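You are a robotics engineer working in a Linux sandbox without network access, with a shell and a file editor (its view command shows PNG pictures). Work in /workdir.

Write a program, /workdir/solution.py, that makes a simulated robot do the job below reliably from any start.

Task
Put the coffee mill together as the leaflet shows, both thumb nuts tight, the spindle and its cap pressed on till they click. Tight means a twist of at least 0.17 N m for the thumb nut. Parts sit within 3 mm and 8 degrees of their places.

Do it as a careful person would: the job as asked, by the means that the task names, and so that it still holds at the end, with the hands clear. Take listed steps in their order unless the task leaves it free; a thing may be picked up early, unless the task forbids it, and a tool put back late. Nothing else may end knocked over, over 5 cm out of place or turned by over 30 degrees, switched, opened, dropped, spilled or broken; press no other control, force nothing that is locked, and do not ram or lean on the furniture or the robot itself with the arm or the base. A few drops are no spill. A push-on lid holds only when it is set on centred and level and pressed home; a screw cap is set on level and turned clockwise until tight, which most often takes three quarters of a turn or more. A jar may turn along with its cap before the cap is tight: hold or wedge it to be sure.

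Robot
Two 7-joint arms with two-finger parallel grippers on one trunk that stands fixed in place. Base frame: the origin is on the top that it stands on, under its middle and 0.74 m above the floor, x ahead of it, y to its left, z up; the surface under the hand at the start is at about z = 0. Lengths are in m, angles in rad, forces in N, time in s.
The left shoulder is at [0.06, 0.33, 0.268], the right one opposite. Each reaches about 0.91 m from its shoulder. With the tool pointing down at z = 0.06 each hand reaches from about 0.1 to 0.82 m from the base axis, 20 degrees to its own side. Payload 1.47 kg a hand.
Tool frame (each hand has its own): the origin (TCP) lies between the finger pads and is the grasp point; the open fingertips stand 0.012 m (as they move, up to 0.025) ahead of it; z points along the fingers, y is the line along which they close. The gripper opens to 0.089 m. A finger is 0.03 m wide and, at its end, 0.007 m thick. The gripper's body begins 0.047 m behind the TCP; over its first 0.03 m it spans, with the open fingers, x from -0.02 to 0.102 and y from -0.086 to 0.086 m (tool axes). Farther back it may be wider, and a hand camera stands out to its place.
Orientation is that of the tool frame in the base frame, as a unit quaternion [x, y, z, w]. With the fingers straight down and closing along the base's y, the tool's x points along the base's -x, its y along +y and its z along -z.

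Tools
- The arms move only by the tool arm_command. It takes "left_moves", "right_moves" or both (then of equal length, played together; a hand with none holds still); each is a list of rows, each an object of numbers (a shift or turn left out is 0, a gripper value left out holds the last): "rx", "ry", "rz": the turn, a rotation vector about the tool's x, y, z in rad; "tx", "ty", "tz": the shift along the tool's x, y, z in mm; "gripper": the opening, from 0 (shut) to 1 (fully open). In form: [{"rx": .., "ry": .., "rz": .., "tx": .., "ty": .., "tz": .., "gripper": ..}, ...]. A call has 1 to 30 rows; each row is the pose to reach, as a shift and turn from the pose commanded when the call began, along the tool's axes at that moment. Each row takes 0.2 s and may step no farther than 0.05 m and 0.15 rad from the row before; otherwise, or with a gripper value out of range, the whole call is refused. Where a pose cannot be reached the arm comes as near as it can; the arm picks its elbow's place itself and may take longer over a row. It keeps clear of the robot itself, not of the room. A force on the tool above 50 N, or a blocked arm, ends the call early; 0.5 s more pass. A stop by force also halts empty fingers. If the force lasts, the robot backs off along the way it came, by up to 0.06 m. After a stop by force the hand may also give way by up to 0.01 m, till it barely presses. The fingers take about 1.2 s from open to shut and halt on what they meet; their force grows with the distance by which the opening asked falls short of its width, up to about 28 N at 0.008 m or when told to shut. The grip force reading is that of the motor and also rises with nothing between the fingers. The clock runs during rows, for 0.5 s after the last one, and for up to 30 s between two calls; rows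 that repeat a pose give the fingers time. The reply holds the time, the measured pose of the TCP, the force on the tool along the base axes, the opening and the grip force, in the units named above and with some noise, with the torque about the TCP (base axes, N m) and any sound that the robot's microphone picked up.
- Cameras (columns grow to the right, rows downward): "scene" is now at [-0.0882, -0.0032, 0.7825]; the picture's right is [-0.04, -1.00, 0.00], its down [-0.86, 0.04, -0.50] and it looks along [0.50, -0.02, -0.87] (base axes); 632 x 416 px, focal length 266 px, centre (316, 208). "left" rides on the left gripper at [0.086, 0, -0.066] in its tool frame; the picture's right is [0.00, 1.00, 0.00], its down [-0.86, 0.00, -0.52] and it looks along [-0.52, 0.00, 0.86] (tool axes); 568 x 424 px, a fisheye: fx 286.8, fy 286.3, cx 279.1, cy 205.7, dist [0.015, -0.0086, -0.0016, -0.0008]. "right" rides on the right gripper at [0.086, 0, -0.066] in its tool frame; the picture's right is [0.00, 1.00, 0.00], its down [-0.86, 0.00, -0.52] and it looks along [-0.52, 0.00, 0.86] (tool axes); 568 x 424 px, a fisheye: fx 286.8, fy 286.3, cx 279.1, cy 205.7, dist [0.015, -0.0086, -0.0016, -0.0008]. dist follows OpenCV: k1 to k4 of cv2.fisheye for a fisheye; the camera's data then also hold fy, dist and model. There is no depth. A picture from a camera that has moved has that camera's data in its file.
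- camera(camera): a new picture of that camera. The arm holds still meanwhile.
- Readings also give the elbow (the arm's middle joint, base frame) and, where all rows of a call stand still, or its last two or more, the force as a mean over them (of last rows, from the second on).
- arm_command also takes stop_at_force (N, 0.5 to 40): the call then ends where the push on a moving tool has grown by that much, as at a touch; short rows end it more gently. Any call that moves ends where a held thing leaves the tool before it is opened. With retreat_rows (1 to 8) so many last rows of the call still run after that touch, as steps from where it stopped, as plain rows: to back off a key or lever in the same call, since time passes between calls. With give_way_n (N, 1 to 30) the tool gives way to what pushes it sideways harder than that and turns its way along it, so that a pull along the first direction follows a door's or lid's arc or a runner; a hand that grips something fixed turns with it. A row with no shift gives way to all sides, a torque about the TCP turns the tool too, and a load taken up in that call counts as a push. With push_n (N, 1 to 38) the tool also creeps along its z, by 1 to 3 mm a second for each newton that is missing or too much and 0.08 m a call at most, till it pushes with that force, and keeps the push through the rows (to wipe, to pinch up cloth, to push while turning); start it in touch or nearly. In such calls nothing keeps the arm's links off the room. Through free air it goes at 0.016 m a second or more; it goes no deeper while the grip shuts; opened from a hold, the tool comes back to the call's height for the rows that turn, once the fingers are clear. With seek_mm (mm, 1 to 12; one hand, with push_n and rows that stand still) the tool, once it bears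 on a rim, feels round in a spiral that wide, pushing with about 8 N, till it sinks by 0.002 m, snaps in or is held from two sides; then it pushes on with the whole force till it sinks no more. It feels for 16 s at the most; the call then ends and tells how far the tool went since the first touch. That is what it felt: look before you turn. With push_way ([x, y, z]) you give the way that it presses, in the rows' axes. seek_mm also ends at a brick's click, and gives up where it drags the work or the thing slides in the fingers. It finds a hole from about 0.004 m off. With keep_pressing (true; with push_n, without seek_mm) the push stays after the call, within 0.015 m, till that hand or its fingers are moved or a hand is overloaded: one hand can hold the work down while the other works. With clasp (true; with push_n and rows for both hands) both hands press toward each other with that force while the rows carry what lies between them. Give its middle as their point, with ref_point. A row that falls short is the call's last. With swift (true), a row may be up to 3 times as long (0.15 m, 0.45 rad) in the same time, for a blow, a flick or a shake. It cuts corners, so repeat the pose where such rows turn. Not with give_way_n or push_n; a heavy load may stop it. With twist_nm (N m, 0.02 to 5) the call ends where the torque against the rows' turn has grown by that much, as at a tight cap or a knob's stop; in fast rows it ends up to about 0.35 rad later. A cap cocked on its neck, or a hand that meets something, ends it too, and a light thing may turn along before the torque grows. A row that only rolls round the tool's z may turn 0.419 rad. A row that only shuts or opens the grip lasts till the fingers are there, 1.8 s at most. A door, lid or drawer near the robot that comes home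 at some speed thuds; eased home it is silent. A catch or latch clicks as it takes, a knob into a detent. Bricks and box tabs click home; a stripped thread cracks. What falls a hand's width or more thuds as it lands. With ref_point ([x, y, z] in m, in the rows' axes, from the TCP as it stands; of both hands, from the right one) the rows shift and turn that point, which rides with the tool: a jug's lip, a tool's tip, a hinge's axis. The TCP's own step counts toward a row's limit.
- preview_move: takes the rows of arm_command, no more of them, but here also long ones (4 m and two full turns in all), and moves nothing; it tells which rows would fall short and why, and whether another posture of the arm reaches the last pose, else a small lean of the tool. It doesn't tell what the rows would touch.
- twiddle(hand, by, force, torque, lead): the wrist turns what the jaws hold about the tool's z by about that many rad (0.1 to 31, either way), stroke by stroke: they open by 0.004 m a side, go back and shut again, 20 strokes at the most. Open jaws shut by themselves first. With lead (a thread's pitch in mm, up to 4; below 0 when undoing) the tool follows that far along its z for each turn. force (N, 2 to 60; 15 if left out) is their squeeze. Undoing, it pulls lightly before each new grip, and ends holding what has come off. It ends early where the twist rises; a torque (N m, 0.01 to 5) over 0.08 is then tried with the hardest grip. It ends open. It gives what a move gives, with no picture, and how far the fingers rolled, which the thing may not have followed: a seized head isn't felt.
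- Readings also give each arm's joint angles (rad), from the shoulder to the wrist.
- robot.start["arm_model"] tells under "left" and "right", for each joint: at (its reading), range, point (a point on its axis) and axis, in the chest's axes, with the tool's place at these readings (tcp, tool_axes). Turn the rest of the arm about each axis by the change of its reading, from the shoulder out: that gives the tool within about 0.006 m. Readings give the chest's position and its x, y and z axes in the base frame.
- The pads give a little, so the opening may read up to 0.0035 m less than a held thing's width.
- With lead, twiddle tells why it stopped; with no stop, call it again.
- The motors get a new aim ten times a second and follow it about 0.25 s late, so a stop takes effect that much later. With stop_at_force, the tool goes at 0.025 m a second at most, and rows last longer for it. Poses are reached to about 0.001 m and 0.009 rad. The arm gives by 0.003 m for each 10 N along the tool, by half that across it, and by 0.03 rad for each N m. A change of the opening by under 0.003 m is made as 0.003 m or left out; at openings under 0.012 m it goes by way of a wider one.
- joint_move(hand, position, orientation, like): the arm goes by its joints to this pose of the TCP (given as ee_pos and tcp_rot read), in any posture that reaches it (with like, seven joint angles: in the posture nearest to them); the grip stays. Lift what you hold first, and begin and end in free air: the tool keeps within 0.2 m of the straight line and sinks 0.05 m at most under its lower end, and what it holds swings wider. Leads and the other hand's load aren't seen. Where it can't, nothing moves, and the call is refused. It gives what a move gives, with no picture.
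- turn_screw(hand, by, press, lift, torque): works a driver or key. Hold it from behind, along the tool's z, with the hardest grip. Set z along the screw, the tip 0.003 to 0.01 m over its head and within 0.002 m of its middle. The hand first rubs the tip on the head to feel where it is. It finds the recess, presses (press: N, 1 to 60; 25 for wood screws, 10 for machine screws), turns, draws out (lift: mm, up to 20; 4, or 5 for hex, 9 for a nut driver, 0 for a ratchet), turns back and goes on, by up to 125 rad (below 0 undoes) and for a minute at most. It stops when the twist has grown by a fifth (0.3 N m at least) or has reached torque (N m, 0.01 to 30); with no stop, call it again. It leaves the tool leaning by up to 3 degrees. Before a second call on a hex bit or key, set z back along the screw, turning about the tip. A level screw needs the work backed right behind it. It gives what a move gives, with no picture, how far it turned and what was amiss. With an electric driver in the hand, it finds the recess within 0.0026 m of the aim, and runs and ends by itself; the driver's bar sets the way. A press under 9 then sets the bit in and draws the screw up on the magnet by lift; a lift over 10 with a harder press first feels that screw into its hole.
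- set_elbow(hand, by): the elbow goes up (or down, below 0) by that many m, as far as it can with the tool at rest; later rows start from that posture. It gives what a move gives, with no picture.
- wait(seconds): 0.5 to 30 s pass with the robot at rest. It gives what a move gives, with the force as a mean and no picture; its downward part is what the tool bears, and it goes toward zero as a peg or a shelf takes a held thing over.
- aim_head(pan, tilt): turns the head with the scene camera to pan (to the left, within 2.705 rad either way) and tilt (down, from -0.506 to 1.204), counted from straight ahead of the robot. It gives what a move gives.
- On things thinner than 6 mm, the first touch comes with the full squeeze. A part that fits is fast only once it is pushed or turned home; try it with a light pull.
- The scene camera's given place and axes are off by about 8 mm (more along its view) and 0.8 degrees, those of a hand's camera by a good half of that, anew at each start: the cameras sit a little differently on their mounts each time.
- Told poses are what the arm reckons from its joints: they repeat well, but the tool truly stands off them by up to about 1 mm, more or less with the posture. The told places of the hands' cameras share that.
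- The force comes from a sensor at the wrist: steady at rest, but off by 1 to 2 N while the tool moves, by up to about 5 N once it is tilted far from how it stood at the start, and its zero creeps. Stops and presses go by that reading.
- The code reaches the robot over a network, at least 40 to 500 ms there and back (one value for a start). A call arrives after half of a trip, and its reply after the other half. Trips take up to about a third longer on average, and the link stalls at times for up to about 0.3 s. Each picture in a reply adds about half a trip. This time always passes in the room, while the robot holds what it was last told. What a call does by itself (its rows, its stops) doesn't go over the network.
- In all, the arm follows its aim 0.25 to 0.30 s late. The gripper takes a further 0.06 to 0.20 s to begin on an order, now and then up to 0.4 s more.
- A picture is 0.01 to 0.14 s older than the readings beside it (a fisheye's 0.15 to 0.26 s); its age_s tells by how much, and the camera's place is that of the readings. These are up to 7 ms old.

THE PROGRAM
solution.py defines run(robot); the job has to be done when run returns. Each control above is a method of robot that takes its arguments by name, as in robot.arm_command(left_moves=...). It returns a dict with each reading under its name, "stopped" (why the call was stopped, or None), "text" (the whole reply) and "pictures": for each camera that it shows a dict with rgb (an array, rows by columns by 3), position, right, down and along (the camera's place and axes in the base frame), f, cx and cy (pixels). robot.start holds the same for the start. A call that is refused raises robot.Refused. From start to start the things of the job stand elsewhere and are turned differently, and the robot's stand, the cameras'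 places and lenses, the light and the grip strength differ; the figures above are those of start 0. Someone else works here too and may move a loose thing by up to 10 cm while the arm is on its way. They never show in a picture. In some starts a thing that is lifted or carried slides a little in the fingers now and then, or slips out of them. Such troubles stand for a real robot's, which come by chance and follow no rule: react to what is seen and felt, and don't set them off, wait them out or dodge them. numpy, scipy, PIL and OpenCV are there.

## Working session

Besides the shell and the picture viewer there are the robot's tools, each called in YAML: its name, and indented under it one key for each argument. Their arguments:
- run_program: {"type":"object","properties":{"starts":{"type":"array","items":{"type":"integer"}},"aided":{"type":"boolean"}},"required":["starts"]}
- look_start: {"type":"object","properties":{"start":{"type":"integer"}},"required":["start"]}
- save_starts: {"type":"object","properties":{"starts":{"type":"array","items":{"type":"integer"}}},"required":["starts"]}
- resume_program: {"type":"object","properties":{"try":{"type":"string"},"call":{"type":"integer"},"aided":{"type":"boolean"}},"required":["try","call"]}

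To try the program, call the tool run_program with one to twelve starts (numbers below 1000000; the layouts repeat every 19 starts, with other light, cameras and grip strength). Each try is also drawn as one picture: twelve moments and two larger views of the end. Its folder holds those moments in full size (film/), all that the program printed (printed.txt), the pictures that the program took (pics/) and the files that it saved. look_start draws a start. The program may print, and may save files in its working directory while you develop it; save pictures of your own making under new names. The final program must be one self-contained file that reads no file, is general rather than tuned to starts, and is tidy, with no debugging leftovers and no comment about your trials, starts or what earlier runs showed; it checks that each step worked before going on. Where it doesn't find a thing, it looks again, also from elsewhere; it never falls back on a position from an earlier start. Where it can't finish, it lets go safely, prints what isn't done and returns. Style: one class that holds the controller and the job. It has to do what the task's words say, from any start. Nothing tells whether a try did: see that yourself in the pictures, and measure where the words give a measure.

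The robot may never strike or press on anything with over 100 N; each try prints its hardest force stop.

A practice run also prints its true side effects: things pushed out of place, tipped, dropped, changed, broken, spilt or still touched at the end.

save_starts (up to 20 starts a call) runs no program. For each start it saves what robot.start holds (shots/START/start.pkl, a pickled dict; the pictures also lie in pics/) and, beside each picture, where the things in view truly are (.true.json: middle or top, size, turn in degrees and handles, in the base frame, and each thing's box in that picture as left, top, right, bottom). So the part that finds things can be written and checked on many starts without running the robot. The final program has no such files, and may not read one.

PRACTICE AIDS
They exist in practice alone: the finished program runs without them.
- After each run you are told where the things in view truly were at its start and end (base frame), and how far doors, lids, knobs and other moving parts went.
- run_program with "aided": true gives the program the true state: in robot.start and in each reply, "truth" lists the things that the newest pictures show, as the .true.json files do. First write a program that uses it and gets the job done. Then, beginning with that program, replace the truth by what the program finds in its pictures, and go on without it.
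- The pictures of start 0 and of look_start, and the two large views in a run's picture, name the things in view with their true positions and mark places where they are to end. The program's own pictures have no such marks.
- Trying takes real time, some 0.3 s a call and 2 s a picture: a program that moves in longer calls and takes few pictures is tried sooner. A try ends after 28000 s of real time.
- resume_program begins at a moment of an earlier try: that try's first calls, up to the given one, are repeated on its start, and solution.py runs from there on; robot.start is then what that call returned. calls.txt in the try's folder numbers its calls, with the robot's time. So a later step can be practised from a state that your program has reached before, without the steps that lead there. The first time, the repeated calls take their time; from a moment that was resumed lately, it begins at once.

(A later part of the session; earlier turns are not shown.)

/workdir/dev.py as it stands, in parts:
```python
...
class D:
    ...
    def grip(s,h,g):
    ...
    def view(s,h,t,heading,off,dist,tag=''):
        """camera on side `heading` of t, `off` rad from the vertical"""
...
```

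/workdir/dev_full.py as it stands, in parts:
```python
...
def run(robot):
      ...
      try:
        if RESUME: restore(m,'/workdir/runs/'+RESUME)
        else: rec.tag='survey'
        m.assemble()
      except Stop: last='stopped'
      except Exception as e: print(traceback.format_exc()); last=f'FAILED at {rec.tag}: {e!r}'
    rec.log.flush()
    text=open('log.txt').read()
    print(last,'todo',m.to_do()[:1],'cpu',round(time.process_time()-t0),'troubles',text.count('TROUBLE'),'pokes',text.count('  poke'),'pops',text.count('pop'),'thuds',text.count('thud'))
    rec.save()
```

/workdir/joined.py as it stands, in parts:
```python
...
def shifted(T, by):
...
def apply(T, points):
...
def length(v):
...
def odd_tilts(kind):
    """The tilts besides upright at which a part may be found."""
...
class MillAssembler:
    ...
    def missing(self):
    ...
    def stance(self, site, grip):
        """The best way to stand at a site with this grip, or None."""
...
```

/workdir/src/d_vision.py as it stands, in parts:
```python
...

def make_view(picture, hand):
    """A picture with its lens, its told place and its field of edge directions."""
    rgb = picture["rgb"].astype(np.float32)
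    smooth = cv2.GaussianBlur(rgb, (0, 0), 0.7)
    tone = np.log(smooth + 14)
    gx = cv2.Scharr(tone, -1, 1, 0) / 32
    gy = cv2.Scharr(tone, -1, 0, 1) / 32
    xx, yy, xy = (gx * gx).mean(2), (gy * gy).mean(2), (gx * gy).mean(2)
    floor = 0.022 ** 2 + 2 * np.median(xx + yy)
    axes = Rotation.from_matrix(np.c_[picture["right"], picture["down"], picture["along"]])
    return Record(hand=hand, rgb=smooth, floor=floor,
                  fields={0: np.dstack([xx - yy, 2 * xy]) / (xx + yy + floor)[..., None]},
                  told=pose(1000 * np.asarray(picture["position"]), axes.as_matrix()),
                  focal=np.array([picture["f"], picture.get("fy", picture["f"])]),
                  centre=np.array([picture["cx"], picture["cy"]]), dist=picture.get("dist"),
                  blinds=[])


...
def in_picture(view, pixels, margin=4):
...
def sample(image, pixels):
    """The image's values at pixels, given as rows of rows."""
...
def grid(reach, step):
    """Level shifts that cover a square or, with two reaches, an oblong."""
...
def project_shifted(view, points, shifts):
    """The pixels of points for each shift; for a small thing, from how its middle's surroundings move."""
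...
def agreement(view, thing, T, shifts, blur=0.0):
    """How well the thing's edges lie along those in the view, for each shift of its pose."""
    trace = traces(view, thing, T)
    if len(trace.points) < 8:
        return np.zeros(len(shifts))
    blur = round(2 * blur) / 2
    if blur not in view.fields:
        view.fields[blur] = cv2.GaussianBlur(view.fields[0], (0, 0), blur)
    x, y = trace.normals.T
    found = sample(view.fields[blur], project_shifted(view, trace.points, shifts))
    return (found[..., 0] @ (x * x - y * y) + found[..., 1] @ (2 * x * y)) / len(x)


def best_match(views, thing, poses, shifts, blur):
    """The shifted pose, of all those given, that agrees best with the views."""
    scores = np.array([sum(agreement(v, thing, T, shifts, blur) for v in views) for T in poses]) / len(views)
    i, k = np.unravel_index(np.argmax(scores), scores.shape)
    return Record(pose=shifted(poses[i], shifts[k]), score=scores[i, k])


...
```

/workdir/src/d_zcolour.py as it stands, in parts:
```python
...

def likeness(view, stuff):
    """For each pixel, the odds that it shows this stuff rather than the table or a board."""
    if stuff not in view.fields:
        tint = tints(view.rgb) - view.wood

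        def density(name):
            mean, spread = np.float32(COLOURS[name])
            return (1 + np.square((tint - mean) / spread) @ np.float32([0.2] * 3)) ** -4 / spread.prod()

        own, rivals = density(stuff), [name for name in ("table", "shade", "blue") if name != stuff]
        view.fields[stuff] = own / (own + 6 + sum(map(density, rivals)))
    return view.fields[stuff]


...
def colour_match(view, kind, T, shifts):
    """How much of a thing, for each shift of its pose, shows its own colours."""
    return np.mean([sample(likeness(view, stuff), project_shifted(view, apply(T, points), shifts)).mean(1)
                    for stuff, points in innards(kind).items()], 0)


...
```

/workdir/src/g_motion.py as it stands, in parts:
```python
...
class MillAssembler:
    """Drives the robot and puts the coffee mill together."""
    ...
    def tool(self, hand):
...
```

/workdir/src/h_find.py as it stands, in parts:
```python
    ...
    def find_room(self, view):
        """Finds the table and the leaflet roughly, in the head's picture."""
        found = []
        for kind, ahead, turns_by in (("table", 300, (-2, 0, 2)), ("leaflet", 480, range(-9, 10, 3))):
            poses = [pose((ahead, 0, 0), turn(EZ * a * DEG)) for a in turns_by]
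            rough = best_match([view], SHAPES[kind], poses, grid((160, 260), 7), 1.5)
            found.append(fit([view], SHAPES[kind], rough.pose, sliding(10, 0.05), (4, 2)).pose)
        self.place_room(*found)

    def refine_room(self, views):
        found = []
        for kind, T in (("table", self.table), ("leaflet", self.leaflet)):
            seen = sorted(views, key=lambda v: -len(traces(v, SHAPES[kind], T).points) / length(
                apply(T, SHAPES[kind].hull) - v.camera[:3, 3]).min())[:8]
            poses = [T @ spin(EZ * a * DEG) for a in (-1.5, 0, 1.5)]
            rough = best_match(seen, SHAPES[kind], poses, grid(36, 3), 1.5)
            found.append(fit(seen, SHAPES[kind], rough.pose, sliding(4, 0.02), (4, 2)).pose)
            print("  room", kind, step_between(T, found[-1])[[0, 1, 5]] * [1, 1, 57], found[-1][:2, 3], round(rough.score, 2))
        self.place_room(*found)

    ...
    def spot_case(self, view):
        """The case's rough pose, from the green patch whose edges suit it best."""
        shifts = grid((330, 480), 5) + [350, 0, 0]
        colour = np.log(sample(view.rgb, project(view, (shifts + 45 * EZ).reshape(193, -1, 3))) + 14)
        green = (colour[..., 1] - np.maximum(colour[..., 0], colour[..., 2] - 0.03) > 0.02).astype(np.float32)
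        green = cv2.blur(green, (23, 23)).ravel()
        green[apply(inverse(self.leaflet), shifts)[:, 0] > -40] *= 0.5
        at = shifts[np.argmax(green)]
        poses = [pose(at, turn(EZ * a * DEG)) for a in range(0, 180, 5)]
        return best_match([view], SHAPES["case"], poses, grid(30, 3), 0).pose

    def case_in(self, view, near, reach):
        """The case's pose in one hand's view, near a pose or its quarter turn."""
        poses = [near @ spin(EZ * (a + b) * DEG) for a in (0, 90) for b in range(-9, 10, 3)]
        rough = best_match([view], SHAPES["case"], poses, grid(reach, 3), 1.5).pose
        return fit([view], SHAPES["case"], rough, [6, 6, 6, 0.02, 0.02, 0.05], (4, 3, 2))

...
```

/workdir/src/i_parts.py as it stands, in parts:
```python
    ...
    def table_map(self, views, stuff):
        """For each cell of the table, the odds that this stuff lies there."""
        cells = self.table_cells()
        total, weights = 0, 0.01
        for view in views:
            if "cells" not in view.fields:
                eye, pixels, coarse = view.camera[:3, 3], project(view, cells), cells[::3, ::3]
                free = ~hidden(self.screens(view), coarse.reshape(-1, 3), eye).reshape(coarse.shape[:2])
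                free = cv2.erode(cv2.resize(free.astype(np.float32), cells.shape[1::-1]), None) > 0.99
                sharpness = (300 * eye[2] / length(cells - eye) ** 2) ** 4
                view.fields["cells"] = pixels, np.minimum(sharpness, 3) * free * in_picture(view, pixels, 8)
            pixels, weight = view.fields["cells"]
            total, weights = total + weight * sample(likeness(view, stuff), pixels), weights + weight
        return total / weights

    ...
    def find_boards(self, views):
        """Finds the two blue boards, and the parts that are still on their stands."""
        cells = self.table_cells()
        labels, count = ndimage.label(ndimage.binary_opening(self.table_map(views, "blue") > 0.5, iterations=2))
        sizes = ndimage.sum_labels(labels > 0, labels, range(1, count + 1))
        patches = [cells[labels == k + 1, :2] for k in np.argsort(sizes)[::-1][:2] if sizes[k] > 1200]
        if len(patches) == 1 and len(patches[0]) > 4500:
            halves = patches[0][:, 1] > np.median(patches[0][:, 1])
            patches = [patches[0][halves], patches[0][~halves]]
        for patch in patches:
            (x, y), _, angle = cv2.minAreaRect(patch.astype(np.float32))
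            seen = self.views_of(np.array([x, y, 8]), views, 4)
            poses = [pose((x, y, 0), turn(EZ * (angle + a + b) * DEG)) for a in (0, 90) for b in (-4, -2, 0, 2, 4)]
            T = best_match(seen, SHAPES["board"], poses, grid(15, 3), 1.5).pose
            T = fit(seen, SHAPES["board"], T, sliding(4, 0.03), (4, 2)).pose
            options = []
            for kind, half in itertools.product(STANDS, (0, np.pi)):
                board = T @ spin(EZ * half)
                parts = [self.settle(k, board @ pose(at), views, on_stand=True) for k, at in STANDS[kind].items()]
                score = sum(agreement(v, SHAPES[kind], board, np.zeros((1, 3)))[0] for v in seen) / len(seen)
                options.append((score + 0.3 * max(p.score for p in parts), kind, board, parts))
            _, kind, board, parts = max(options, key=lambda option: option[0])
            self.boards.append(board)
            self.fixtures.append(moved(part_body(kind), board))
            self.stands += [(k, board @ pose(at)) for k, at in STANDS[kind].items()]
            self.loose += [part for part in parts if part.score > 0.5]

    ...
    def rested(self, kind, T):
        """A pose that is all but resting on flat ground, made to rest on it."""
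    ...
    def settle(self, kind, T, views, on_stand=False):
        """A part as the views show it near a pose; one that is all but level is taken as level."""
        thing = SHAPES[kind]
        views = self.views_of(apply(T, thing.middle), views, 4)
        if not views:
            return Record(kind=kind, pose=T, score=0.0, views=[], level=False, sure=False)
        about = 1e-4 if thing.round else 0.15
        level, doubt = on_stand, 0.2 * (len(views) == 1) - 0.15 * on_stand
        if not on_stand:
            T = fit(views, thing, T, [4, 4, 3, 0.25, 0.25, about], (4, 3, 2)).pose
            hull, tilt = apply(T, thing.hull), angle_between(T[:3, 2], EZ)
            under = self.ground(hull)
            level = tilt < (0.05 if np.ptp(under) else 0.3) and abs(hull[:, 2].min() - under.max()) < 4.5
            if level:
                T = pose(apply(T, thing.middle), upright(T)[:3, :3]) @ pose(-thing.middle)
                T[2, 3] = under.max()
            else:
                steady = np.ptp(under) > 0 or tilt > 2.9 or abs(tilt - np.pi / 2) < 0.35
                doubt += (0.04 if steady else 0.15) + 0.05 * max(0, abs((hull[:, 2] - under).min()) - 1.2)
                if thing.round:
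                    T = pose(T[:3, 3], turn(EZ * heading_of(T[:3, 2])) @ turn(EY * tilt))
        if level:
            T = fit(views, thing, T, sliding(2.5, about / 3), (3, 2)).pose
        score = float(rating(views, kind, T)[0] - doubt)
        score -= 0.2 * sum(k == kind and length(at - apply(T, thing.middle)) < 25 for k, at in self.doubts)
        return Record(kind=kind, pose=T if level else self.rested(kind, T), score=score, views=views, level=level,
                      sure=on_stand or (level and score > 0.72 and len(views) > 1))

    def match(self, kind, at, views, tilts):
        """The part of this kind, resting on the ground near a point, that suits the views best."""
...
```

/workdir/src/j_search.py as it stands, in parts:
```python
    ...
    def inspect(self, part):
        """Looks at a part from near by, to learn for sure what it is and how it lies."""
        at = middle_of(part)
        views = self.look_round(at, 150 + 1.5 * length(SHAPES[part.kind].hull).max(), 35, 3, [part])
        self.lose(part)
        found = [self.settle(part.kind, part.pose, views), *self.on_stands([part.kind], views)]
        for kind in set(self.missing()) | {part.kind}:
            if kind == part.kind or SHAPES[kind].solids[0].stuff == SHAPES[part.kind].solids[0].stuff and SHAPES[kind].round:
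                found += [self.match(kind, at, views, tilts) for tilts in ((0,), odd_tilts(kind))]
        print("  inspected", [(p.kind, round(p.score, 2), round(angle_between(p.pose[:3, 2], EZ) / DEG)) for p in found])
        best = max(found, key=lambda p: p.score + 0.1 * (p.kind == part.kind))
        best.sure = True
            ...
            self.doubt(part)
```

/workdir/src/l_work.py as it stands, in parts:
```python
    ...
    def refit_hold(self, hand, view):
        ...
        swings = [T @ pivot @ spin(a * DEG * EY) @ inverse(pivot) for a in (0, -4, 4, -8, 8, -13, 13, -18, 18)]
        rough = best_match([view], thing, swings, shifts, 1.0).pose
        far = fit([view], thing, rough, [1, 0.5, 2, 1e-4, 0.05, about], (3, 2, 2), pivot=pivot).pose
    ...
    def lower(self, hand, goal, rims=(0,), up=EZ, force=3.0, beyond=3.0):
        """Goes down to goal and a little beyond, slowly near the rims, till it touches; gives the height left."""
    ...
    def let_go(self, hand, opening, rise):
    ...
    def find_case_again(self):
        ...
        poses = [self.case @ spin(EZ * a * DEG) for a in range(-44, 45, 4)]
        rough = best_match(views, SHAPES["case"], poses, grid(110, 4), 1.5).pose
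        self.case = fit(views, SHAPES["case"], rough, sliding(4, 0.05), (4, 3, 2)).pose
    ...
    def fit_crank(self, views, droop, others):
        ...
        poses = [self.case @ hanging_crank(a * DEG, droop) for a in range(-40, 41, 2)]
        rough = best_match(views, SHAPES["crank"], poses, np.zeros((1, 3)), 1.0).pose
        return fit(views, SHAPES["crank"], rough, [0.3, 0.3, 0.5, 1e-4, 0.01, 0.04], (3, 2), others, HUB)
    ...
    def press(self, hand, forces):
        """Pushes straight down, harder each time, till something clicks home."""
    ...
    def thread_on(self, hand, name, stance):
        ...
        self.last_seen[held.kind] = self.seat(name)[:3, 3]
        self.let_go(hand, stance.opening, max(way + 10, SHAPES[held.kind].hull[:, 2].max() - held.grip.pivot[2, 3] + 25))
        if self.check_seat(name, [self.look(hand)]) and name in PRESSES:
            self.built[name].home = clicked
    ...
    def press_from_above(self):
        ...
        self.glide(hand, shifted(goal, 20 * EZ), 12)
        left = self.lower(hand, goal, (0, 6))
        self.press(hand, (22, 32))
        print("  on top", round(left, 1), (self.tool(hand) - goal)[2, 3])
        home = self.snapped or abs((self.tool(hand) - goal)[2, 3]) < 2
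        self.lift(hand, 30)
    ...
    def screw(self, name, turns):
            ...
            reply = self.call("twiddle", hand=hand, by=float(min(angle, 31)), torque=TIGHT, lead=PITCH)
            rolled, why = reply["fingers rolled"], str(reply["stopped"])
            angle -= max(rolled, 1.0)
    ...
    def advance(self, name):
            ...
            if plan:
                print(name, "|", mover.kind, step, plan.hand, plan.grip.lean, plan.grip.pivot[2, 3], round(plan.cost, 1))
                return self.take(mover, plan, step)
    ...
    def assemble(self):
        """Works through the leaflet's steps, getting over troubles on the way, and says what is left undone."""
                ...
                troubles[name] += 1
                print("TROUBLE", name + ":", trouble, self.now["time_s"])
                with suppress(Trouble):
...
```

```bash
cd /workdir && cp -r src src_bak3 && python - <<'E'
import re
def sub(f,a,b):
    s=open(f).read(); assert s.count(a)==1,(f,a,s.count(a)); open(f,'w').write(s.replace(a,b))
sub('src/d_vision.py','''    scores = np.array([sum(agreement(v, thing, T, shifts, blur) for v in views) for T in poses]) / len(views)
    i, k = np.unravel_index(np.argmax(scores), scores.shape)
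    return Record(pose=shifted(poses[i], shifts[k]), score=scores[i, k])
''','''    scores = np.array([sum((agreement(v, thing, T, shifts, blur) for v in views), -1e-9 * length(shifts))
                       for T in poses])
    i, k = np.unravel_index(np.argmax(scores), scores.shape)
    return shifted(poses[i], shifts[k])
''')
s=open('src/h_find.py').read()
s=s.replace('rough.pose','rough').replace(', round(rough.score, 2))',')').replace('grid(30, 3), 0).pose','grid(30, 3), 0)').replace('grid(reach, 3), 1.5).pose','grid(reach, 3), 1.5)')
open('src/h_find.py','w').write(s)
sub('src/i_parts.py','grid(15, 3), 1.5).pose','grid(15, 3), 1.5)')
sub('src/i_parts.py','''                score = sum(agreement(v, SHAPES[kind], board, np.zeros((1, 3)))[0] for v in seen) / len(seen)
''','''                score = sum(agreement(v, SHAPES[kind], board, np.zeros((1, 3)))[0] / len(seen) for v in seen)
''')
sub('src/l_work.py','swings, shifts, 1.0).pose','swings, shifts, 1.0)')
sub('src/l_work.py','grid(110, 4), 1.5).pose','grid(110, 4), 1.5)')
sub('src/l_work.py','np.zeros((1, 3)), 1.0).pose','np.zeros((1, 3)), 1.0)')
sub('src/l_work.py','reply["fingers rolled"], str','reply.get("fingers rolled", 0.0), str')
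sub('src/l_work.py','''        left = self.lower(hand, goal, (0, 6))
        self.press(hand, (22, 32))
        print("  on top", round(left, 1), (self.tool(hand) - goal)[2, 3])
''','''        self.lower(hand, goal, (0, 6))
        self.press(hand, (22, 32))
        print("  on top", (self.tool(hand) - goal)[2, 3])
''')
sub('src/l_work.py','''print("TROUBLE", name + ":", trouble, self.now["time_s"])''','''print(f"Trouble at {self.now['time_s']:.0f} s, with the {name}: {trouble}.")''')
sub('src/l_work.py','''print(name, "|", mover.kind''','''print("  plan", name, "|", mover.kind''')
sub('dev_full.py',"text.count('TROUBLE')","text.count('Trouble at')")
E
grep -n 'best_match' src/*.py
cat > build.py <<'E'
import glob,re,sys,ast
DOC='''"""Puts a coffee mill together with two arms, as its leaflet shows.

The head's camera finds the table and the case, the hands' cameras find the parts. Each part is then
taken in a grip that suits both where it lies and where it is to sit, is lowered onto its seat by feel
and is checked there. Parts that slip, or that someone moves, are sought again.

Lengths are in millimetres and angles in radians; a pose is a 4 x 4 matrix in the robot's base frame.
"""

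'''
fs=sorted(glob.glob('/workdir/src/[a-y]_*.py')); out=DOC
for k,f in enumerate(fs):
    s=''.join(l for l in open(f) if not re.match(r'\s*print\("  ',l)).strip('\n')+'\n'
    out+=('' if k==0 else '\n' if s.startswith('    ') else '\n\n')+s
out+='\n\ndef run(robot):\n    MillAssembler(robot).assemble()\n'
open('/workdir/final.py','w').write(out)
tree=ast.parse(out)
for n,l in enumerate(out.split('\n'),1):
    if len(l)>120: print('long',n,len(l),l[:90])
# unused names
names=[x.id for x in ast.walk(tree) if isinstance(x,ast.Name) and isinstance(x.ctx,ast.Load)]+[x.attr for x in ast.walk(tree) if isinstance(x,ast.Attribute) and isinstance(x.ctx,ast.Load)]
for x in ast.walk(tree):
    if isinstance(x,ast.FunctionDef):
        if x.name not in names and x.name not in('run','__init__'): print('unused def',x.name)
        loads={y.id for y in ast.walk(x) if isinstance(y,ast.Name) and isinstance(y.ctx,ast.Load)}
        for v in {y.id for y in ast.walk(x) if isinstance(y,ast.Name) and isinstance(y.ctx,ast.Store)}|{a.arg for a in x.args.args}:
            if v not in loads and v not in('_','self'): print('unused local',x.name,v)
    if isinstance(x,ast.Call) and getattr(x.func,'id','')=='Record':
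        for k in x.keywords:
            if k.arg and k.arg not in names: print('unused field',k.arg)
    if isinstance(x,ast.Attribute) and isinstance(x.ctx,ast.Store) and x.attr not in names: print('unused attr',x.attr)
for x in tree.body:
    if isinstance(x,ast.Assign):
        for y in ast.walk(x):
            if isinstance(y,ast.Name) and isinstance(y.ctx,ast.Store) and y.id not in names: print('unused global',y.id)
print(out.count('\n'),'lines; prints:',out.count('print('))
E
python build.py && python -c "import final" && cat lg.sh && ls runs/023* | head -30 && head -5 runs/023_start3/calls.txt
```

```text
src/d_vision.py:93:def best_match(views, thing, poses, shifts, blur):
src/h_find.py:18:            rough = best_match([view], SHAPES[kind], poses, grid((160, 260), 7), 1.5)
src/h_find.py:28:            rough = best_match(seen, SHAPES[kind], poses, grid(36, 3), 1.5)
src/h_find.py:50:        return best_match([view], SHAPES["case"], poses, grid(30, 3), 0)
src/h_find.py:55:        rough = best_match([view], SHAPES["case"], poses, grid(reach, 3), 1.5)
src/i_parts.py:65:            T = best_match(seen, SHAPES["board"], poses, grid(15, 3), 1.5)
src/l_work.py:60:        rough = best_match([view], thing, swings, shifts, 1.0)
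src/l_work.py:151:        rough = best_match(views, SHAPES["case"], poses, grid(110, 4), 1.5)
src/l_work.py:158:        rough = best_match(views, SHAPES["crank"], poses, np.zeros((1, 3)), 1.0)
long 1548 125             if kind == part.kind or SHAPES[kind].solids[0].stuff == SHAPES[part.kind].soli
long 1956 121         self.let_go(hand, stance.opening, max(way + 10, SHAPES[held.kind].hull[:, 2].max()
2193 lines; prints: 2
#!/bin/bash
# usage: lg.sh run [from-pattern]
grep -v -E '^[0-9]+ (t=|camera)' runs/$1/log.txt | cut -c1-${W:-170}
runs/023_start3:
calls.txt
film
film.png
log.txt
pics
printed.txt
shots.pkl
solution.py
state_cone.pkl
state_drawer.pkl
state_spindle.pkl

runs/023_start5:
calls.txt
film
film.png
log.txt
pics
printed.txt
shots.pkl
solution.py
state_drawer.pkl
state_spindle.pkl

runs/023_start6:
calls.txt
film
film.png
log.txt
1 1.6 s arm_command
2 3.4 s arm_command
3 5.5 s joint_move
4 7.8 s joint_move
5 9.0 s aim_head
```

```bash
cd /workdir && python - <<'E'
def sub(f,a,b):
    s=open(f).read(); assert s.count(a)==1,(f,a,s.count(a)); open(f,'w').write(s.replace(a,b))
sub('src/j_search.py','''        for kind in set(self.missing()) | {part.kind}:
            if kind == part.kind or SHAPES[kind].solids[0].stuff == SHAPES[part.kind].solids[0].stuff and SHAPES[kind].round:
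                found += [self.match(kind, at, views, tilts) for tilts in ((0,), odd_tilts(kind))]
''','''        stuff = SHAPES[part.kind].solids[0].stuff
        alike = {kind for kind in self.missing() if SHAPES[kind].round and SHAPES[kind].solids[0].stuff == stuff}
        for kind in sorted(alike | {part.kind}):
            found += [self.match(kind, at, views, tilts) for tilts in ((0,), odd_tilts(kind))]
''')
sub('src/l_work.py','''        self.let_go(hand, stance.opening, max(way + 10, SHAPES[held.kind].hull[:, 2].max() - held.grip.pivot[2, 3] + 25))
''','''        above = SHAPES[held.kind].hull[:, 2].max() - held.grip.pivot[2, 3]
        self.let_go(hand, stance.opening, max(way + 10, above + 25))
''')
E
python build.py && cp dev_full.py solution.py && grep -n '^DROPS\|^RESUME\|^STOP' solution.py
```

```text
2195 lines; prints: 2
5:RESUME=None
6:STOP=None
7:DROPS=None
```

run_program:
  starts: [19,22,24,25,26,27,31,32,33,35,38,39]
  aided: true

```text
start 19: the program ran to its end; ended at 1220 s after 501 calls; force stops 0; side effects: none; picture: runs/024_start19/film.png
truly, at the start (base frame, m): coffee mill case middle [0.284, -0.033, 0.072], turned -100.0 degrees; grounds box middle [0.286, 0.11, 0.027], turned -116.0 degrees; cone burr middle [0.441, 0.22, 0.02], turned 150.0 degrees; ring burr middle [0.452, 0.311, 0.02], turned 108.0 degrees; burr spring middle [0.394, 0.229, 0.019], turned -29.0 degrees; thrust washer middle [0.31, 0.2, 0.018], turned -90.0 degrees; copper hopper middle [0.18, 0.239, 0.025], turned -135.0 degrees; bridge bar middle [0.46, -0.25, 0.02], turned -90.0 degrees; grind collar middle [0.461, -0.463, 0.009], turned 127.0 degrees; crank arm middle [0.469, -0.374, 0.021], turned 89.0 degrees; crank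 grip middle [0.223, -0.293, 0.018], turned 90.0 degrees; mill spindle middle [0.46, 0.115, 0.063], turned -90.0 degrees; thumb nut middle [0.632, -0.347, 0.007], turned 39.0 degrees; thumb nut middle [0.35, -0.366, 0.015], turned 177.0 degrees; spindle cap middle [0.358, -0.281, 0.016], turned -90.0 degrees; blue burr board middle [0.38, 0.195, 0.017], turned -90.0 degrees
truly, at the end (base frame, m): coffee mill case middle [0.284, -0.033, 0.072], turned -100.0 degrees; grounds box middle [0.264, -0.03, 0.031], turned -100.0 degrees; cone burr middle [0.284, -0.033, 0.084], turned 35.0 degrees; ring burr middle [0.284, -0.032, 0.072], turned -174.0 degrees; burr spring middle [0.284, -0.033, 0.107], turned 100.0 degrees; thrust washer middle [0.284, -0.033, 0.119], turned 50.0 degrees; copper hopper middle [0.284, -0.033, 0.097], turned 6.0 degrees; bridge bar middle [0.285, -0.033, 0.126], turned 80.0 degrees; grind collar middle [0.284, -0.033, 0.139], turned -63.0 degrees; crank arm middle [0.277, -0.069, 0.159], turned -101.0 degrees; crank grip middle [0.27, -0.108, 0.167], turned 124.0 degrees; mill spindle middle [0.284, -0.033, 0.115], turned -100.0 degrees; thumb nut middle [0.277, -0.076, 0.136], turned 110.0 degrees; thumb nut middle [0.292, 0.01, 0.136], turned -42.0 degrees; spindle cap middle [0.284, -0.033, 0.169], turned -41.0 degrees
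ended todo [] cpu 139 troubles 0 pokes 36 pops 0 thuds 0

start 22: the program ran to its end; ended at 1232 s after 487 calls; force stops 0; side effects: none; picture: runs/024_start22/film.png
truly, at the start (base frame, m): coffee mill case middle [0.34, 0.014, 0.072], turned 88.0 degrees; grounds box middle [0.556, 0.381, 0.019], turned -58.0 degrees; cone burr middle [0.402, 0.112, 0.017], turned 95.0 degrees; ring burr middle [0.184, 0.129, 0.012], turned -95.0 degrees; burr spring middle [0.364, 0.217, 0.019], turned 134.0 degrees; thrust washer middle [0.31, 0.25, 0.018], turned -90.0 degrees; copper hopper middle [0.199, 0.271, 0.025], turned 43.0 degrees; bridge bar middle [0.46, -0.2, 0.02], turned -90.0 degrees; grind collar middle [0.388, -0.451, 0.009], turned -147.0 degrees; crank arm middle [0.361, -0.164, 0.021], turned -121.0 degrees; crank grip middle [0.186, -0.109, 0.018], turned -114.0 degrees; mill spindle middle [0.46, 0.165, 0.063], turned -90.0 degrees; thumb nut middle [0.365, -0.362, 0.015], turned 101.0 degrees; thumb nut middle [0.204, -0.232, 0.007], turned -86.0 degrees; spindle cap middle [0.358, -0.253, 0.016], turned 29.0 degrees; coffee mill leaflet middle [0.6, 0.0, 0.133], turned -90.0 degrees
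truly, at the end (base frame, m): coffee mill case middle [0.34, 0.014, 0.072], turned 88.0 degrees; grounds box middle [0.359, 0.014, 0.031], turned 89.0 degrees; cone burr middle [0.34, 0.015, 0.084], turned -150.0 degrees; ring burr middle [0.341, 0.015, 0.072], turned -22.0 degrees; copper hopper middle [0.341, 0.015, 0.097], turned 145.0 degrees; bridge bar middle [0.34, 0.014, 0.126], turned -93.0 degrees; grind collar middle [0.34, 0.014, 0.138], turned -178.0 degrees; crank arm middle [0.34, 0.051, 0.159], turned 89.0 degrees; crank grip middle [0.341, 0.09, 0.167], turned -98.0 degrees; thumb nut middle [0.341, 0.058, 0.136], turned -116.0 degrees; thumb nut middle [0.339, -0.03, 0.136], turned 135.0 degrees; spindle cap middle [0.34, 0.014, 0.169], turned 176.0 degrees
ended todo [] cpu 132 troubles 0 pokes 24 pops 0 thuds 0

start 24: the simulator could not run this start; take another

start 25: the program ran to its end; ended at 1385 s after 534 calls; force stops 0; side effects: none; picture: runs/024_start25/film.png
truly, at the start (base frame, m): coffee mill case middle [0.283, 0.023, 0.072], turned -83.0 degrees; grounds box middle [0.228, 0.184, 0.023], turned -104.0 degrees; cone burr middle [0.212, 0.262, 0.012], turned 163.0 degrees; ring burr middle [0.437, 0.477, 0.012], turned 177.0 degrees; burr spring middle [0.363, 0.292, 0.019], turned -169.0 degrees; thrust washer middle [0.31, 0.3, 0.018], turned -90.0 degrees; copper hopper middle [0.189, 0.456, 0.025], turned 170.0 degrees; bridge bar middle [0.46, -0.15, 0.02], turned -90.0 degrees; grind collar middle [0.189, -0.1, 0.009], turned 91.0 degrees; crank arm middle [0.242, -0.213, 0.013], turned 112.0 degrees; crank grip middle [0.33, -0.085, 0.026], turned 20.0 degrees; mill spindle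 middle [0.46, 0.215, 0.063], turned -90.0 degrees; thumb nut middle [0.481, -0.327, 0.011], turned -154.0 degrees; thumb nut middle [0.406, 0.108, 0.007], turned -5.0 degrees; spindle cap middle [0.376, -0.157, 0.016], turned 103.0 degrees; blue burr board middle [0.38, 0.295, 0.017], turned -90.0 degrees
truly, at the end (base frame, m): coffee mill case middle [0.283, 0.023, 0.072], turned -83.0 degrees; grounds box middle [0.263, 0.02, 0.031], turned -84.0 degrees; ring burr middle [0.284, 0.022, 0.072], turned 169.0 degrees; burr spring middle [0.283, 0.022, 0.107], turned 93.0 degrees; thrust washer middle [0.283, 0.022, 0.119], turned 157.0 degrees; copper hopper middle [0.284, 0.022, 0.097], turned 86.0 degrees; bridge bar middle [0.284, 0.023, 0.126], turned 96.0 degrees; grind collar middle [0.283, 0.022, 0.139], turned -9.0 degrees; crank arm middle [0.286, -0.014, 0.159], turned -85.0 degrees; crank grip middle [0.29, -0.053, 0.167], turned -127.0 degrees; thumb nut middle [0.288, -0.021, 0.136], turned 160.0 degrees; thumb nut middle [0.278, 0.066, 0.136], turned -34.0 degrees; spindle cap middle [0.283, 0.023, 0.169], turned -116.0 degrees
ended todo [] cpu 144 troubles 0 pokes 29 pops 0 thuds 0

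start 26: the simulator could not run this start; take another

start 27: the simulator could not run this start; take another

start 31: the simulator could not run this start; take another

start 32: the program ran to its end; ended at 1496 s after 540 calls; force stops 0; side effects: none; picture: runs/024_start32/film.png
truly, at the start (base frame, m): coffee mill case middle [0.316, -0.064, 0.072], turned 6.0 degrees; grounds box middle [0.289, 0.109, 0.027], turned 122.0 degrees; cone burr middle [0.441, 0.102, 0.02], turned -92.0 degrees; ring burr middle [0.438, 0.231, 0.02], turned 72.0 degrees; burr spring middle [0.39, 0.189, 0.019], turned -166.0 degrees; thrust washer middle [0.282, 0.204, 0.018], turned -84.0 degrees; copper hopper middle [0.479, 0.316, 0.029], turned 4.0 degrees; bridge bar middle [0.46, -0.25, 0.02], turned -90.0 degrees; grind collar middle [0.301, -0.488, 0.009], turned 37.0 degrees; crank arm middle [0.21, -0.343, 0.013], turned 136.0 degrees; crank grip middle [0.285, -0.207, 0.026], turned -163.0 degrees; mill spindle middle [0.44, 0.135, 0.063], turned -84.0 degrees; thumb nut middle [0.612, -0.357, 0.007], turned 11.0 degrees; thumb nut middle [0.111, -0.186, 0.007], turned 122.0 degrees; spindle cap middle [0.402, -0.345, 0.016], turned 4.0 degrees; blue burr board middle [0.353, 0.206, 0.017], turned -84.0 degrees
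truly, at the end (base frame, m): coffee mill case middle [0.316, -0.064, 0.072], turned 6.0 degrees; grounds box middle [0.317, -0.084, 0.031], turned 6.0 degrees; cone burr middle [0.316, -0.064, 0.084], turned -66.0 degrees; ring burr middle [0.317, -0.064, 0.072], turned -177.0 degrees; burr spring middle [0.316, -0.064, 0.107], turned 153.0 degrees; thrust washer middle [0.316, -0.064, 0.119], turned 50.0 degrees; copper hopper middle [0.317, -0.064, 0.097], turned -115.0 degrees; bridge bar middle [0.317, -0.064, 0.126], turned 5.0 degrees; grind collar middle [0.316, -0.064, 0.139], turned 147.0 degrees; crank arm middle [0.353, -0.061, 0.159], turned 4.0 degrees; crank grip middle [0.392, -0.058, 0.167], turned 172.0 degrees; mill spindle middle [0.316, -0.064, 0.115], turned -39.0 degrees; thumb nut middle [0.36, -0.06, 0.136], turned -4.0 degrees; thumb nut middle [0.272, -0.068, 0.136], turned 163.0 degrees; spindle cap middle [0.316, -0.064, 0.169], turned 10.0 degrees
ended todo [] cpu 150 troubles 1 pokes 27 pops 0 thuds 0

start 33: the simulator could not run this start; take another

start 35: the simulator could not run this start; take another

start 38: the simulator could not run this start; take another

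start 39: the simulator could not run this start; take another
```

```bash
cd /workdir; ls -d runs/024*; for d in runs/024*; do echo $d $(ls $d | tr '\n' ' '); tail -n 2 $d/log.txt 2>/dev/null | cut -c1-200; done; free -m; df -h /workdir /tmp; du -sh runs
```

```text
runs/024_start19
runs/024_start22
runs/024_start24
runs/024_start25
runs/024_start26
runs/024_start27
runs/024_start31
runs/024_start32
runs/024_start33
runs/024_start35
runs/024_start38
runs/024_start39
runs/024_start19 calls.txt film film.png log.txt pics printed.txt shots.pkl solution.py state_bridge.pkl state_cap.pkl state_collar.pkl state_cone.pkl state_crank.pkl state_drawer.pkl state_first_nut.pkl state_grip.pkl state_hopper.pkl state_ring.pkl state_second_nut.pkl state_spindle.pkl state_spring.pkl state_washer.pkl
501 t=1219.7 joint_move right {} p [309.5, -324.9, 460.3] F [-0.8, -0.7, 0.2] M [0.1, -0.06, 0.02] o 34.4 g 0.0 
The coffee mill is put together.
runs/024_start22 calls.txt film film.png log.txt pics printed.txt shots.pkl solution.py state_bridge.pkl state_cap.pkl state_collar.pkl state_cone.pkl state_crank.pkl state_drawer.pkl state_first_nut.pkl state_grip.pkl state_hopper.pkl state_ring.pkl state_second_nut.pkl state_spindle.pkl state_spring.pkl state_washer.pkl
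487 t=1231.7 joint_move left {} p [310.0, 325.4, 460.3] F [-0.7, 0.1, 0.4] M [-0.05, -0.09, 0.01] o 34.3 g 0.0 
The coffee mill is put together.
runs/024_start24 log.txt pics printed.txt solution.py
67 t=123.4 joint_move right {} p [344.0, -400.1, 213.4] F [-0.1, 0.5, 0.2] M [-0.08, -0.01, 0.0] o 88.8 g 0.0 
69 camera right shot 18
runs/024_start25 calls.txt film film.png log.txt pics printed.txt shots.pkl solution.py state_bridge.pkl state_cap.pkl state_collar.pkl state_cone.pkl state_crank.pkl state_drawer.pkl state_first_nut.pkl state_grip.pkl state_hopper.pkl state_ring.pkl state_second_nut.pkl state_spindle.pkl state_spring.pkl state_washer.pkl
534 t=1385.3 joint_move right {} p [309.4, -324.8, 460.6] F [0.2, -0.9, 0.2] M [0.13, 0.04, 0.01] o 34.3 g 0.0 
The coffee mill is put together.
runs/024_start26 log.txt pics printed.txt solution.py
66 t=120.2 joint_move right {} p [343.6, -399.9, 213.1] F [0.4, -0.3, 0.1] M [0.06, 0.05, 0.01] o 88.8 g 0.0 
68 camera right shot 18
runs/024_start27 log.txt pics printed.txt solution.py
69 t=117.4 joint_move right {} p [343.5, -399.9, 212.9] F [0.3, 0.0, 0.2] M [0.0, 0.05, 0.0] o 88.8 g 0.1 
71 camera right shot 18
runs/024_start31 log.txt pics printed.txt solution.py
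66 t=117.4 joint_move right {} p [343.3, -399.6, 213.4] F [0.4, 0.2, 0.3] M [-0.03, 0.06, 0.0] o 88.9 g 0.1 
68 camera right shot 18
runs/024_start32 calls.txt film film.png log.txt pics printed.txt shots.pkl solution.py state_bridge.pkl state_cap.pkl state_collar.pkl state_cone.pkl state_crank.pkl state_drawer.pkl state_first_nut.pkl state_grip.pkl state_hopper.pkl state_ring.pkl state_second_nut.pkl state_spindle.pkl state_spring.pkl state_washer.pkl
540 t=1495.6 joint_move right {} p [310.2, -325.2, 460.1] F [-0.5, 0.4, 0.2] M [-0.06, -0.08, 0.02] o 34.4 g 0.1 
The coffee mill is put together.
runs/024_start33 log.txt pics printed.txt solution.py
66 t=146.8 joint_move right {} p [343.9, -400.1, 213.2] F [-0.3, 0.3, 0.0] M [-0.05, -0.04, -0.01] o 88.8 g 0.0 
68 camera right shot 18
runs/024_start35 log.txt pics printed.txt solution.py
62 t=115.1 joint_move right {} p [343.9, -399.8, 213.3] F [0.2, 0.2, 0.1] M [-0.01, 0.03, 0.0] o 88.8 g 0.1 
64 camera right shot 18
runs/024_start38 log.txt pics printed.txt solution.py state_drawer.pkl
  known [] missing []
--- checkpoint drawer after call 68 t 114.6
runs/024_start39 log.txt pics printed.txt solution.py
64 t=136.5 joint_move right {} p [343.7, -400.0, 213.1] F [0.0, 0.0, -0.5] M [0.0, 0.0, 0.01] o 88.8 g 0.1 
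66 camera right shot 18
               total        used        free      shared  buff/cache   available
Mem:            3984         347        3584          13         278        3637
Swap:              0           0           0
Filesystem      Size  Used Avail Use% Mounted on
/dev/vda        252G  3.6G   78G   5% /
/dev/vda        252G  3.6G   78G   5% /
2.0G	runs
```

```bash
cd /workdir && dmesg 2>&1 | grep -i -E 'oom|killed' | tail; for s in 24 26 38 39; do echo == $s; cat runs/024_start$s/printed.txt | tail -n 5; done; for d in runs/024*; do echo $d $(stat -c %y $d/log.txt | cut -c12-19) $(stat -c %y $d/printed.txt | cut -c12-19) $(ls -lt --time-style=full-iso $d/pics | sed -n 2p | awk '{print substr($7,1,8)}'); done; for s in 19 22 25 32; do stat -c '%y %n' runs/024_start$s/state_drawer.pkl;  grep -A3 'shot 18' runs/024_start$s/log.txt | head -3 | cut -c1-100; ls -l --time-style=full-iso runs/024_start$s/pics | grep png | sed -n 19,23p | awk '{print substr($7,1,8), $9}'; done
```

```text
== 24
== 26
== 38
== 39
runs/024_start19 07:40:20 07:40:20 00:00:00
runs/024_start22 07:38:58 07:38:58 00:00:00
runs/024_start24 07:09:21 07:07:01 00:00:00
runs/024_start25 07:42:29 07:42:29 00:00:00
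runs/024_start26 07:08:51 07:06:33 00:00:00
runs/024_start27 07:18:44 07:07:00 00:00:00
runs/024_start31 07:08:46 07:06:31 00:00:00
runs/024_start32 07:42:46 07:42:46 00:00:00
runs/024_start33 07:08:37 07:06:06 00:00:00
runs/024_start35 07:09:12 07:06:57 00:00:00
runs/024_start38 07:09:29 07:06:32 00:00:00
runs/024_start39 07:09:01 07:06:33 00:00:00
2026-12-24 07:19:06.736489965 +0000 runs/024_start19/state_drawer.pkl
70 camera right shot 18
  room table [-35.87  31.95   0.25] [327.   -54.13]
  room leaflet [-15.05  34.51  -1.39] [505.65 -49.7 ]
00:00:00 075_right.png
00:00:00 079_right.png
00:00:00 083_right.png
00:00:00 087_right.png
00:00:00 093_left.png
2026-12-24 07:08:45.529604461 +0000 runs/024_start22/state_drawer.pkl
68 camera right shot 18
  room table [ 10.78 -16.04  -0.55] [327.59  -5.05]
  room leaflet [-3.86 -5.15 -0.58] [505.52   1.06]
00:00:00 072_right.png
00:00:00 076_right.png
00:00:00 080_right.png
00:00:00 084_right.png
00:00:00 090_left.png
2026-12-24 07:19:34.720339839 +0000 runs/024_start25/state_drawer.pkl
70 camera right shot 18
  room table [-1.48 -4.55  0.13] [326.1   44.08]
  room leaflet [3.97 2.1  0.46] [527.12  88.6 ]
00:00:00 076_right.png
00:00:00 081_right.png
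00:00:00 085_right.png
00:00:00 089_right.png
00:00:00 093_left.png
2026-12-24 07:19:37.191444471 +0000 runs/024_start32/state_drawer.pkl
67 camera right shot 18
  room table [15.43  6.77 -0.09] [327.16 -55.54]
  room leaflet [-2.45  2.23 -2.06] [522.36 -71.03]
00:00:00 074_right.png
00:00:00 078_right.png
00:00:00 082_right.png
00:00:00 086_right.png
00:00:00 091_right.png
```

```bash
cd /workdir && python - <<'E'
def sub(f,a,b):
    s=open(f).read(); assert s.count(a)==1,(f,a,s.count(a)); open(f,'w').write(s.replace(a,b))
sub('src/d_zcolour.py','''def likeness(view, stuff):
    """For each pixel, the odds that it shows this stuff rather than the table or a board."""''','''def likeness(view, stuff, pixels):
    """The odds that pixels show this stuff rather than the table or a board."""''')
sub('src/d_zcolour.py','''        view.fields[stuff] = own / (own + 6 + sum(map(density, rivals)))
    return view.fields[stuff]
''','''        view.fields[stuff] = np.uint8(255 * own / (own + 6 + sum(map(density, rivals))) + 0.5)
    return sample(view.fields[stuff], pixels) / 255
''')
sub('src/d_zcolour.py','''sample(likeness(view, stuff), project_shifted(view, apply(T, points), shifts)).mean(1)''','''likeness(view, stuff, project_shifted(view, apply(T, points), shifts)).mean(1)''')
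sub('src/i_parts.py','''sample(likeness(view, stuff), pixels)''','''likeness(view, stuff, pixels)''')
sub('src/i_parts.py','''                view.fields["cells"] = pixels, np.minimum(sharpness, 3) * free * in_picture(view, pixels, 8)
''','''                weight = np.minimum(sharpness, 3) * free * in_picture(view, pixels, 8)
                view.fields["cells"] = np.float32(pixels), np.float32(weight)
''')
sub('src/d_vision.py','''    return Record(hand=hand, rgb=smooth, floor=floor,
                  fields={0: np.dstack([xx - yy, 2 * xy]) / (xx + yy + floor)[..., None]},
''','''    edges = np.dstack([xx - yy, 2 * xy]) / (xx + yy + floor)[..., None]
    return Record(hand=hand, rgb=smooth, floor=floor, fields={0: np.int16(EDGE_SCALE * edges)},
''')
sub('src/d_vision.py','''def make_view(''','''EDGE_SCALE = 10000


def make_view(''')
sub('src/d_vision.py','''    return (found[..., 0] @ (x * x - y * y) + found[..., 1] @ (2 * x * y)) / len(x)''','''    return (found[..., 0] @ (x * x - y * y) + found[..., 1] @ (2 * x * y)) / (EDGE_SCALE * len(x))''')
sub('src/i_parts.py','''        return Record(kind=kind, pose=T if level else self.rested(kind, T), score=score, views=views, level=level,
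                      sure=on_stand or (level and score > 0.72 and len(views) > 1))''','''        return Record(kind=kind, pose=T if level else self.rested(kind, T), score=score, level=level,
                      views=[] if level else views, sure=on_stand or (level and score > 0.72 and len(views) > 1))''')
E
grep -n '\.views\|fields' src/*.py; python t_mem.py 024_start19
```

```text
src/d_vision.py:17:    return Record(hand=hand, rgb=smooth, floor=floor, fields={0: np.int16(EDGE_SCALE * edges)},
src/d_vision.py:89:    if blur not in view.fields:
src/d_vision.py:90:        view.fields[blur] = cv2.GaussianBlur(view.fields[0], (0, 0), blur)
src/d_vision.py:92:    found = sample(view.fields[blur], project_shifted(view, trace.points, shifts))
src/d_zcolour.py:19:    if stuff not in view.fields:
src/d_zcolour.py:27:        view.fields[stuff] = np.uint8(255 * own / (own + 6 + sum(map(density, rivals))) + 0.5)
src/d_zcolour.py:28:    return sample(view.fields[stuff], pixels) / 255
src/i_parts.py:25:            if "cells" not in view.fields:
src/i_parts.py:31:                view.fields["cells"] = np.float32(pixels), np.float32(weight)
src/i_parts.py:32:            pixels, weight = view.fields["cells"]
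src/i_parts.py:64:            seen = self.views_of(np.array([x, y, 8]), views, 4)
src/i_parts.py:98:        views = self.views_of(apply(T, thing.middle), views, 4)
src/i_parts.py:126:        seen = self.views_of(at, views, 2 + thing.round)
src/l_work.py:12:            part.pose = fit([view, *part.views], thing, before, [2, 2, 2, 0.1, 0.1, about], (3, 2)).pose
import peak MB 100 now ['49216'] cpu 0.6
shots peak MB 121 now ['69036'] cpu 0.8
views peak MB 206 now ['139728'] cpu 1.5
  room table [ 0.01 -0.02 -0.  ] [327.01 -54.15]
  room leaflet [-0.02  0.13  0.06] [505.63 -49.58]
room peak MB 212 now ['153988'] cpu 2.1
  opening -0.31 6.5 11.63
  opening -0.01 6.4 11.5
wood peak MB 212 now ['153988'] cpu 2.4
boards peak MB 241 now ['183976'] cpu 6.8
  known [('collar', 0.78, 5), ('crank', 0.65, 0)] missing []
parts peak MB 283 now ['226372'] cpu 39.3
[[0, 1.5, 'cells', 'blue', 'steel', 'brass', 'green', 'wood', 'copper', 'dark', 1.0, 'brown'], [0, 1.5, 'cells', 'blue', 'steel', 'wood', 'copper', 'dark', 'brown', 'brass'], [0, 'cells', 'blue', 'steel', 'wood', 'copper', 'dark', 'brown', 'brass'], [0, 1.5, 'cells', 'blue', 'steel', 'brass', 'green', 'wood', 'copper', 'dark', 'brown', 1.0]]
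bridge 1.08 0.0; spindle 0.68 0.02; washer 1.16 0.02; nut 1.06 0.02; ring 0.97 0.0; nut 0.92 0.02; cap 0.9 0.0; cone 0.89 0.0; hopper 0.89 0.0; drawer 0.83 0.01; collar 0.78 3.49; grip 0.78 0.0; spring 0.75 0.01; crank 0.65 0.02; 
```

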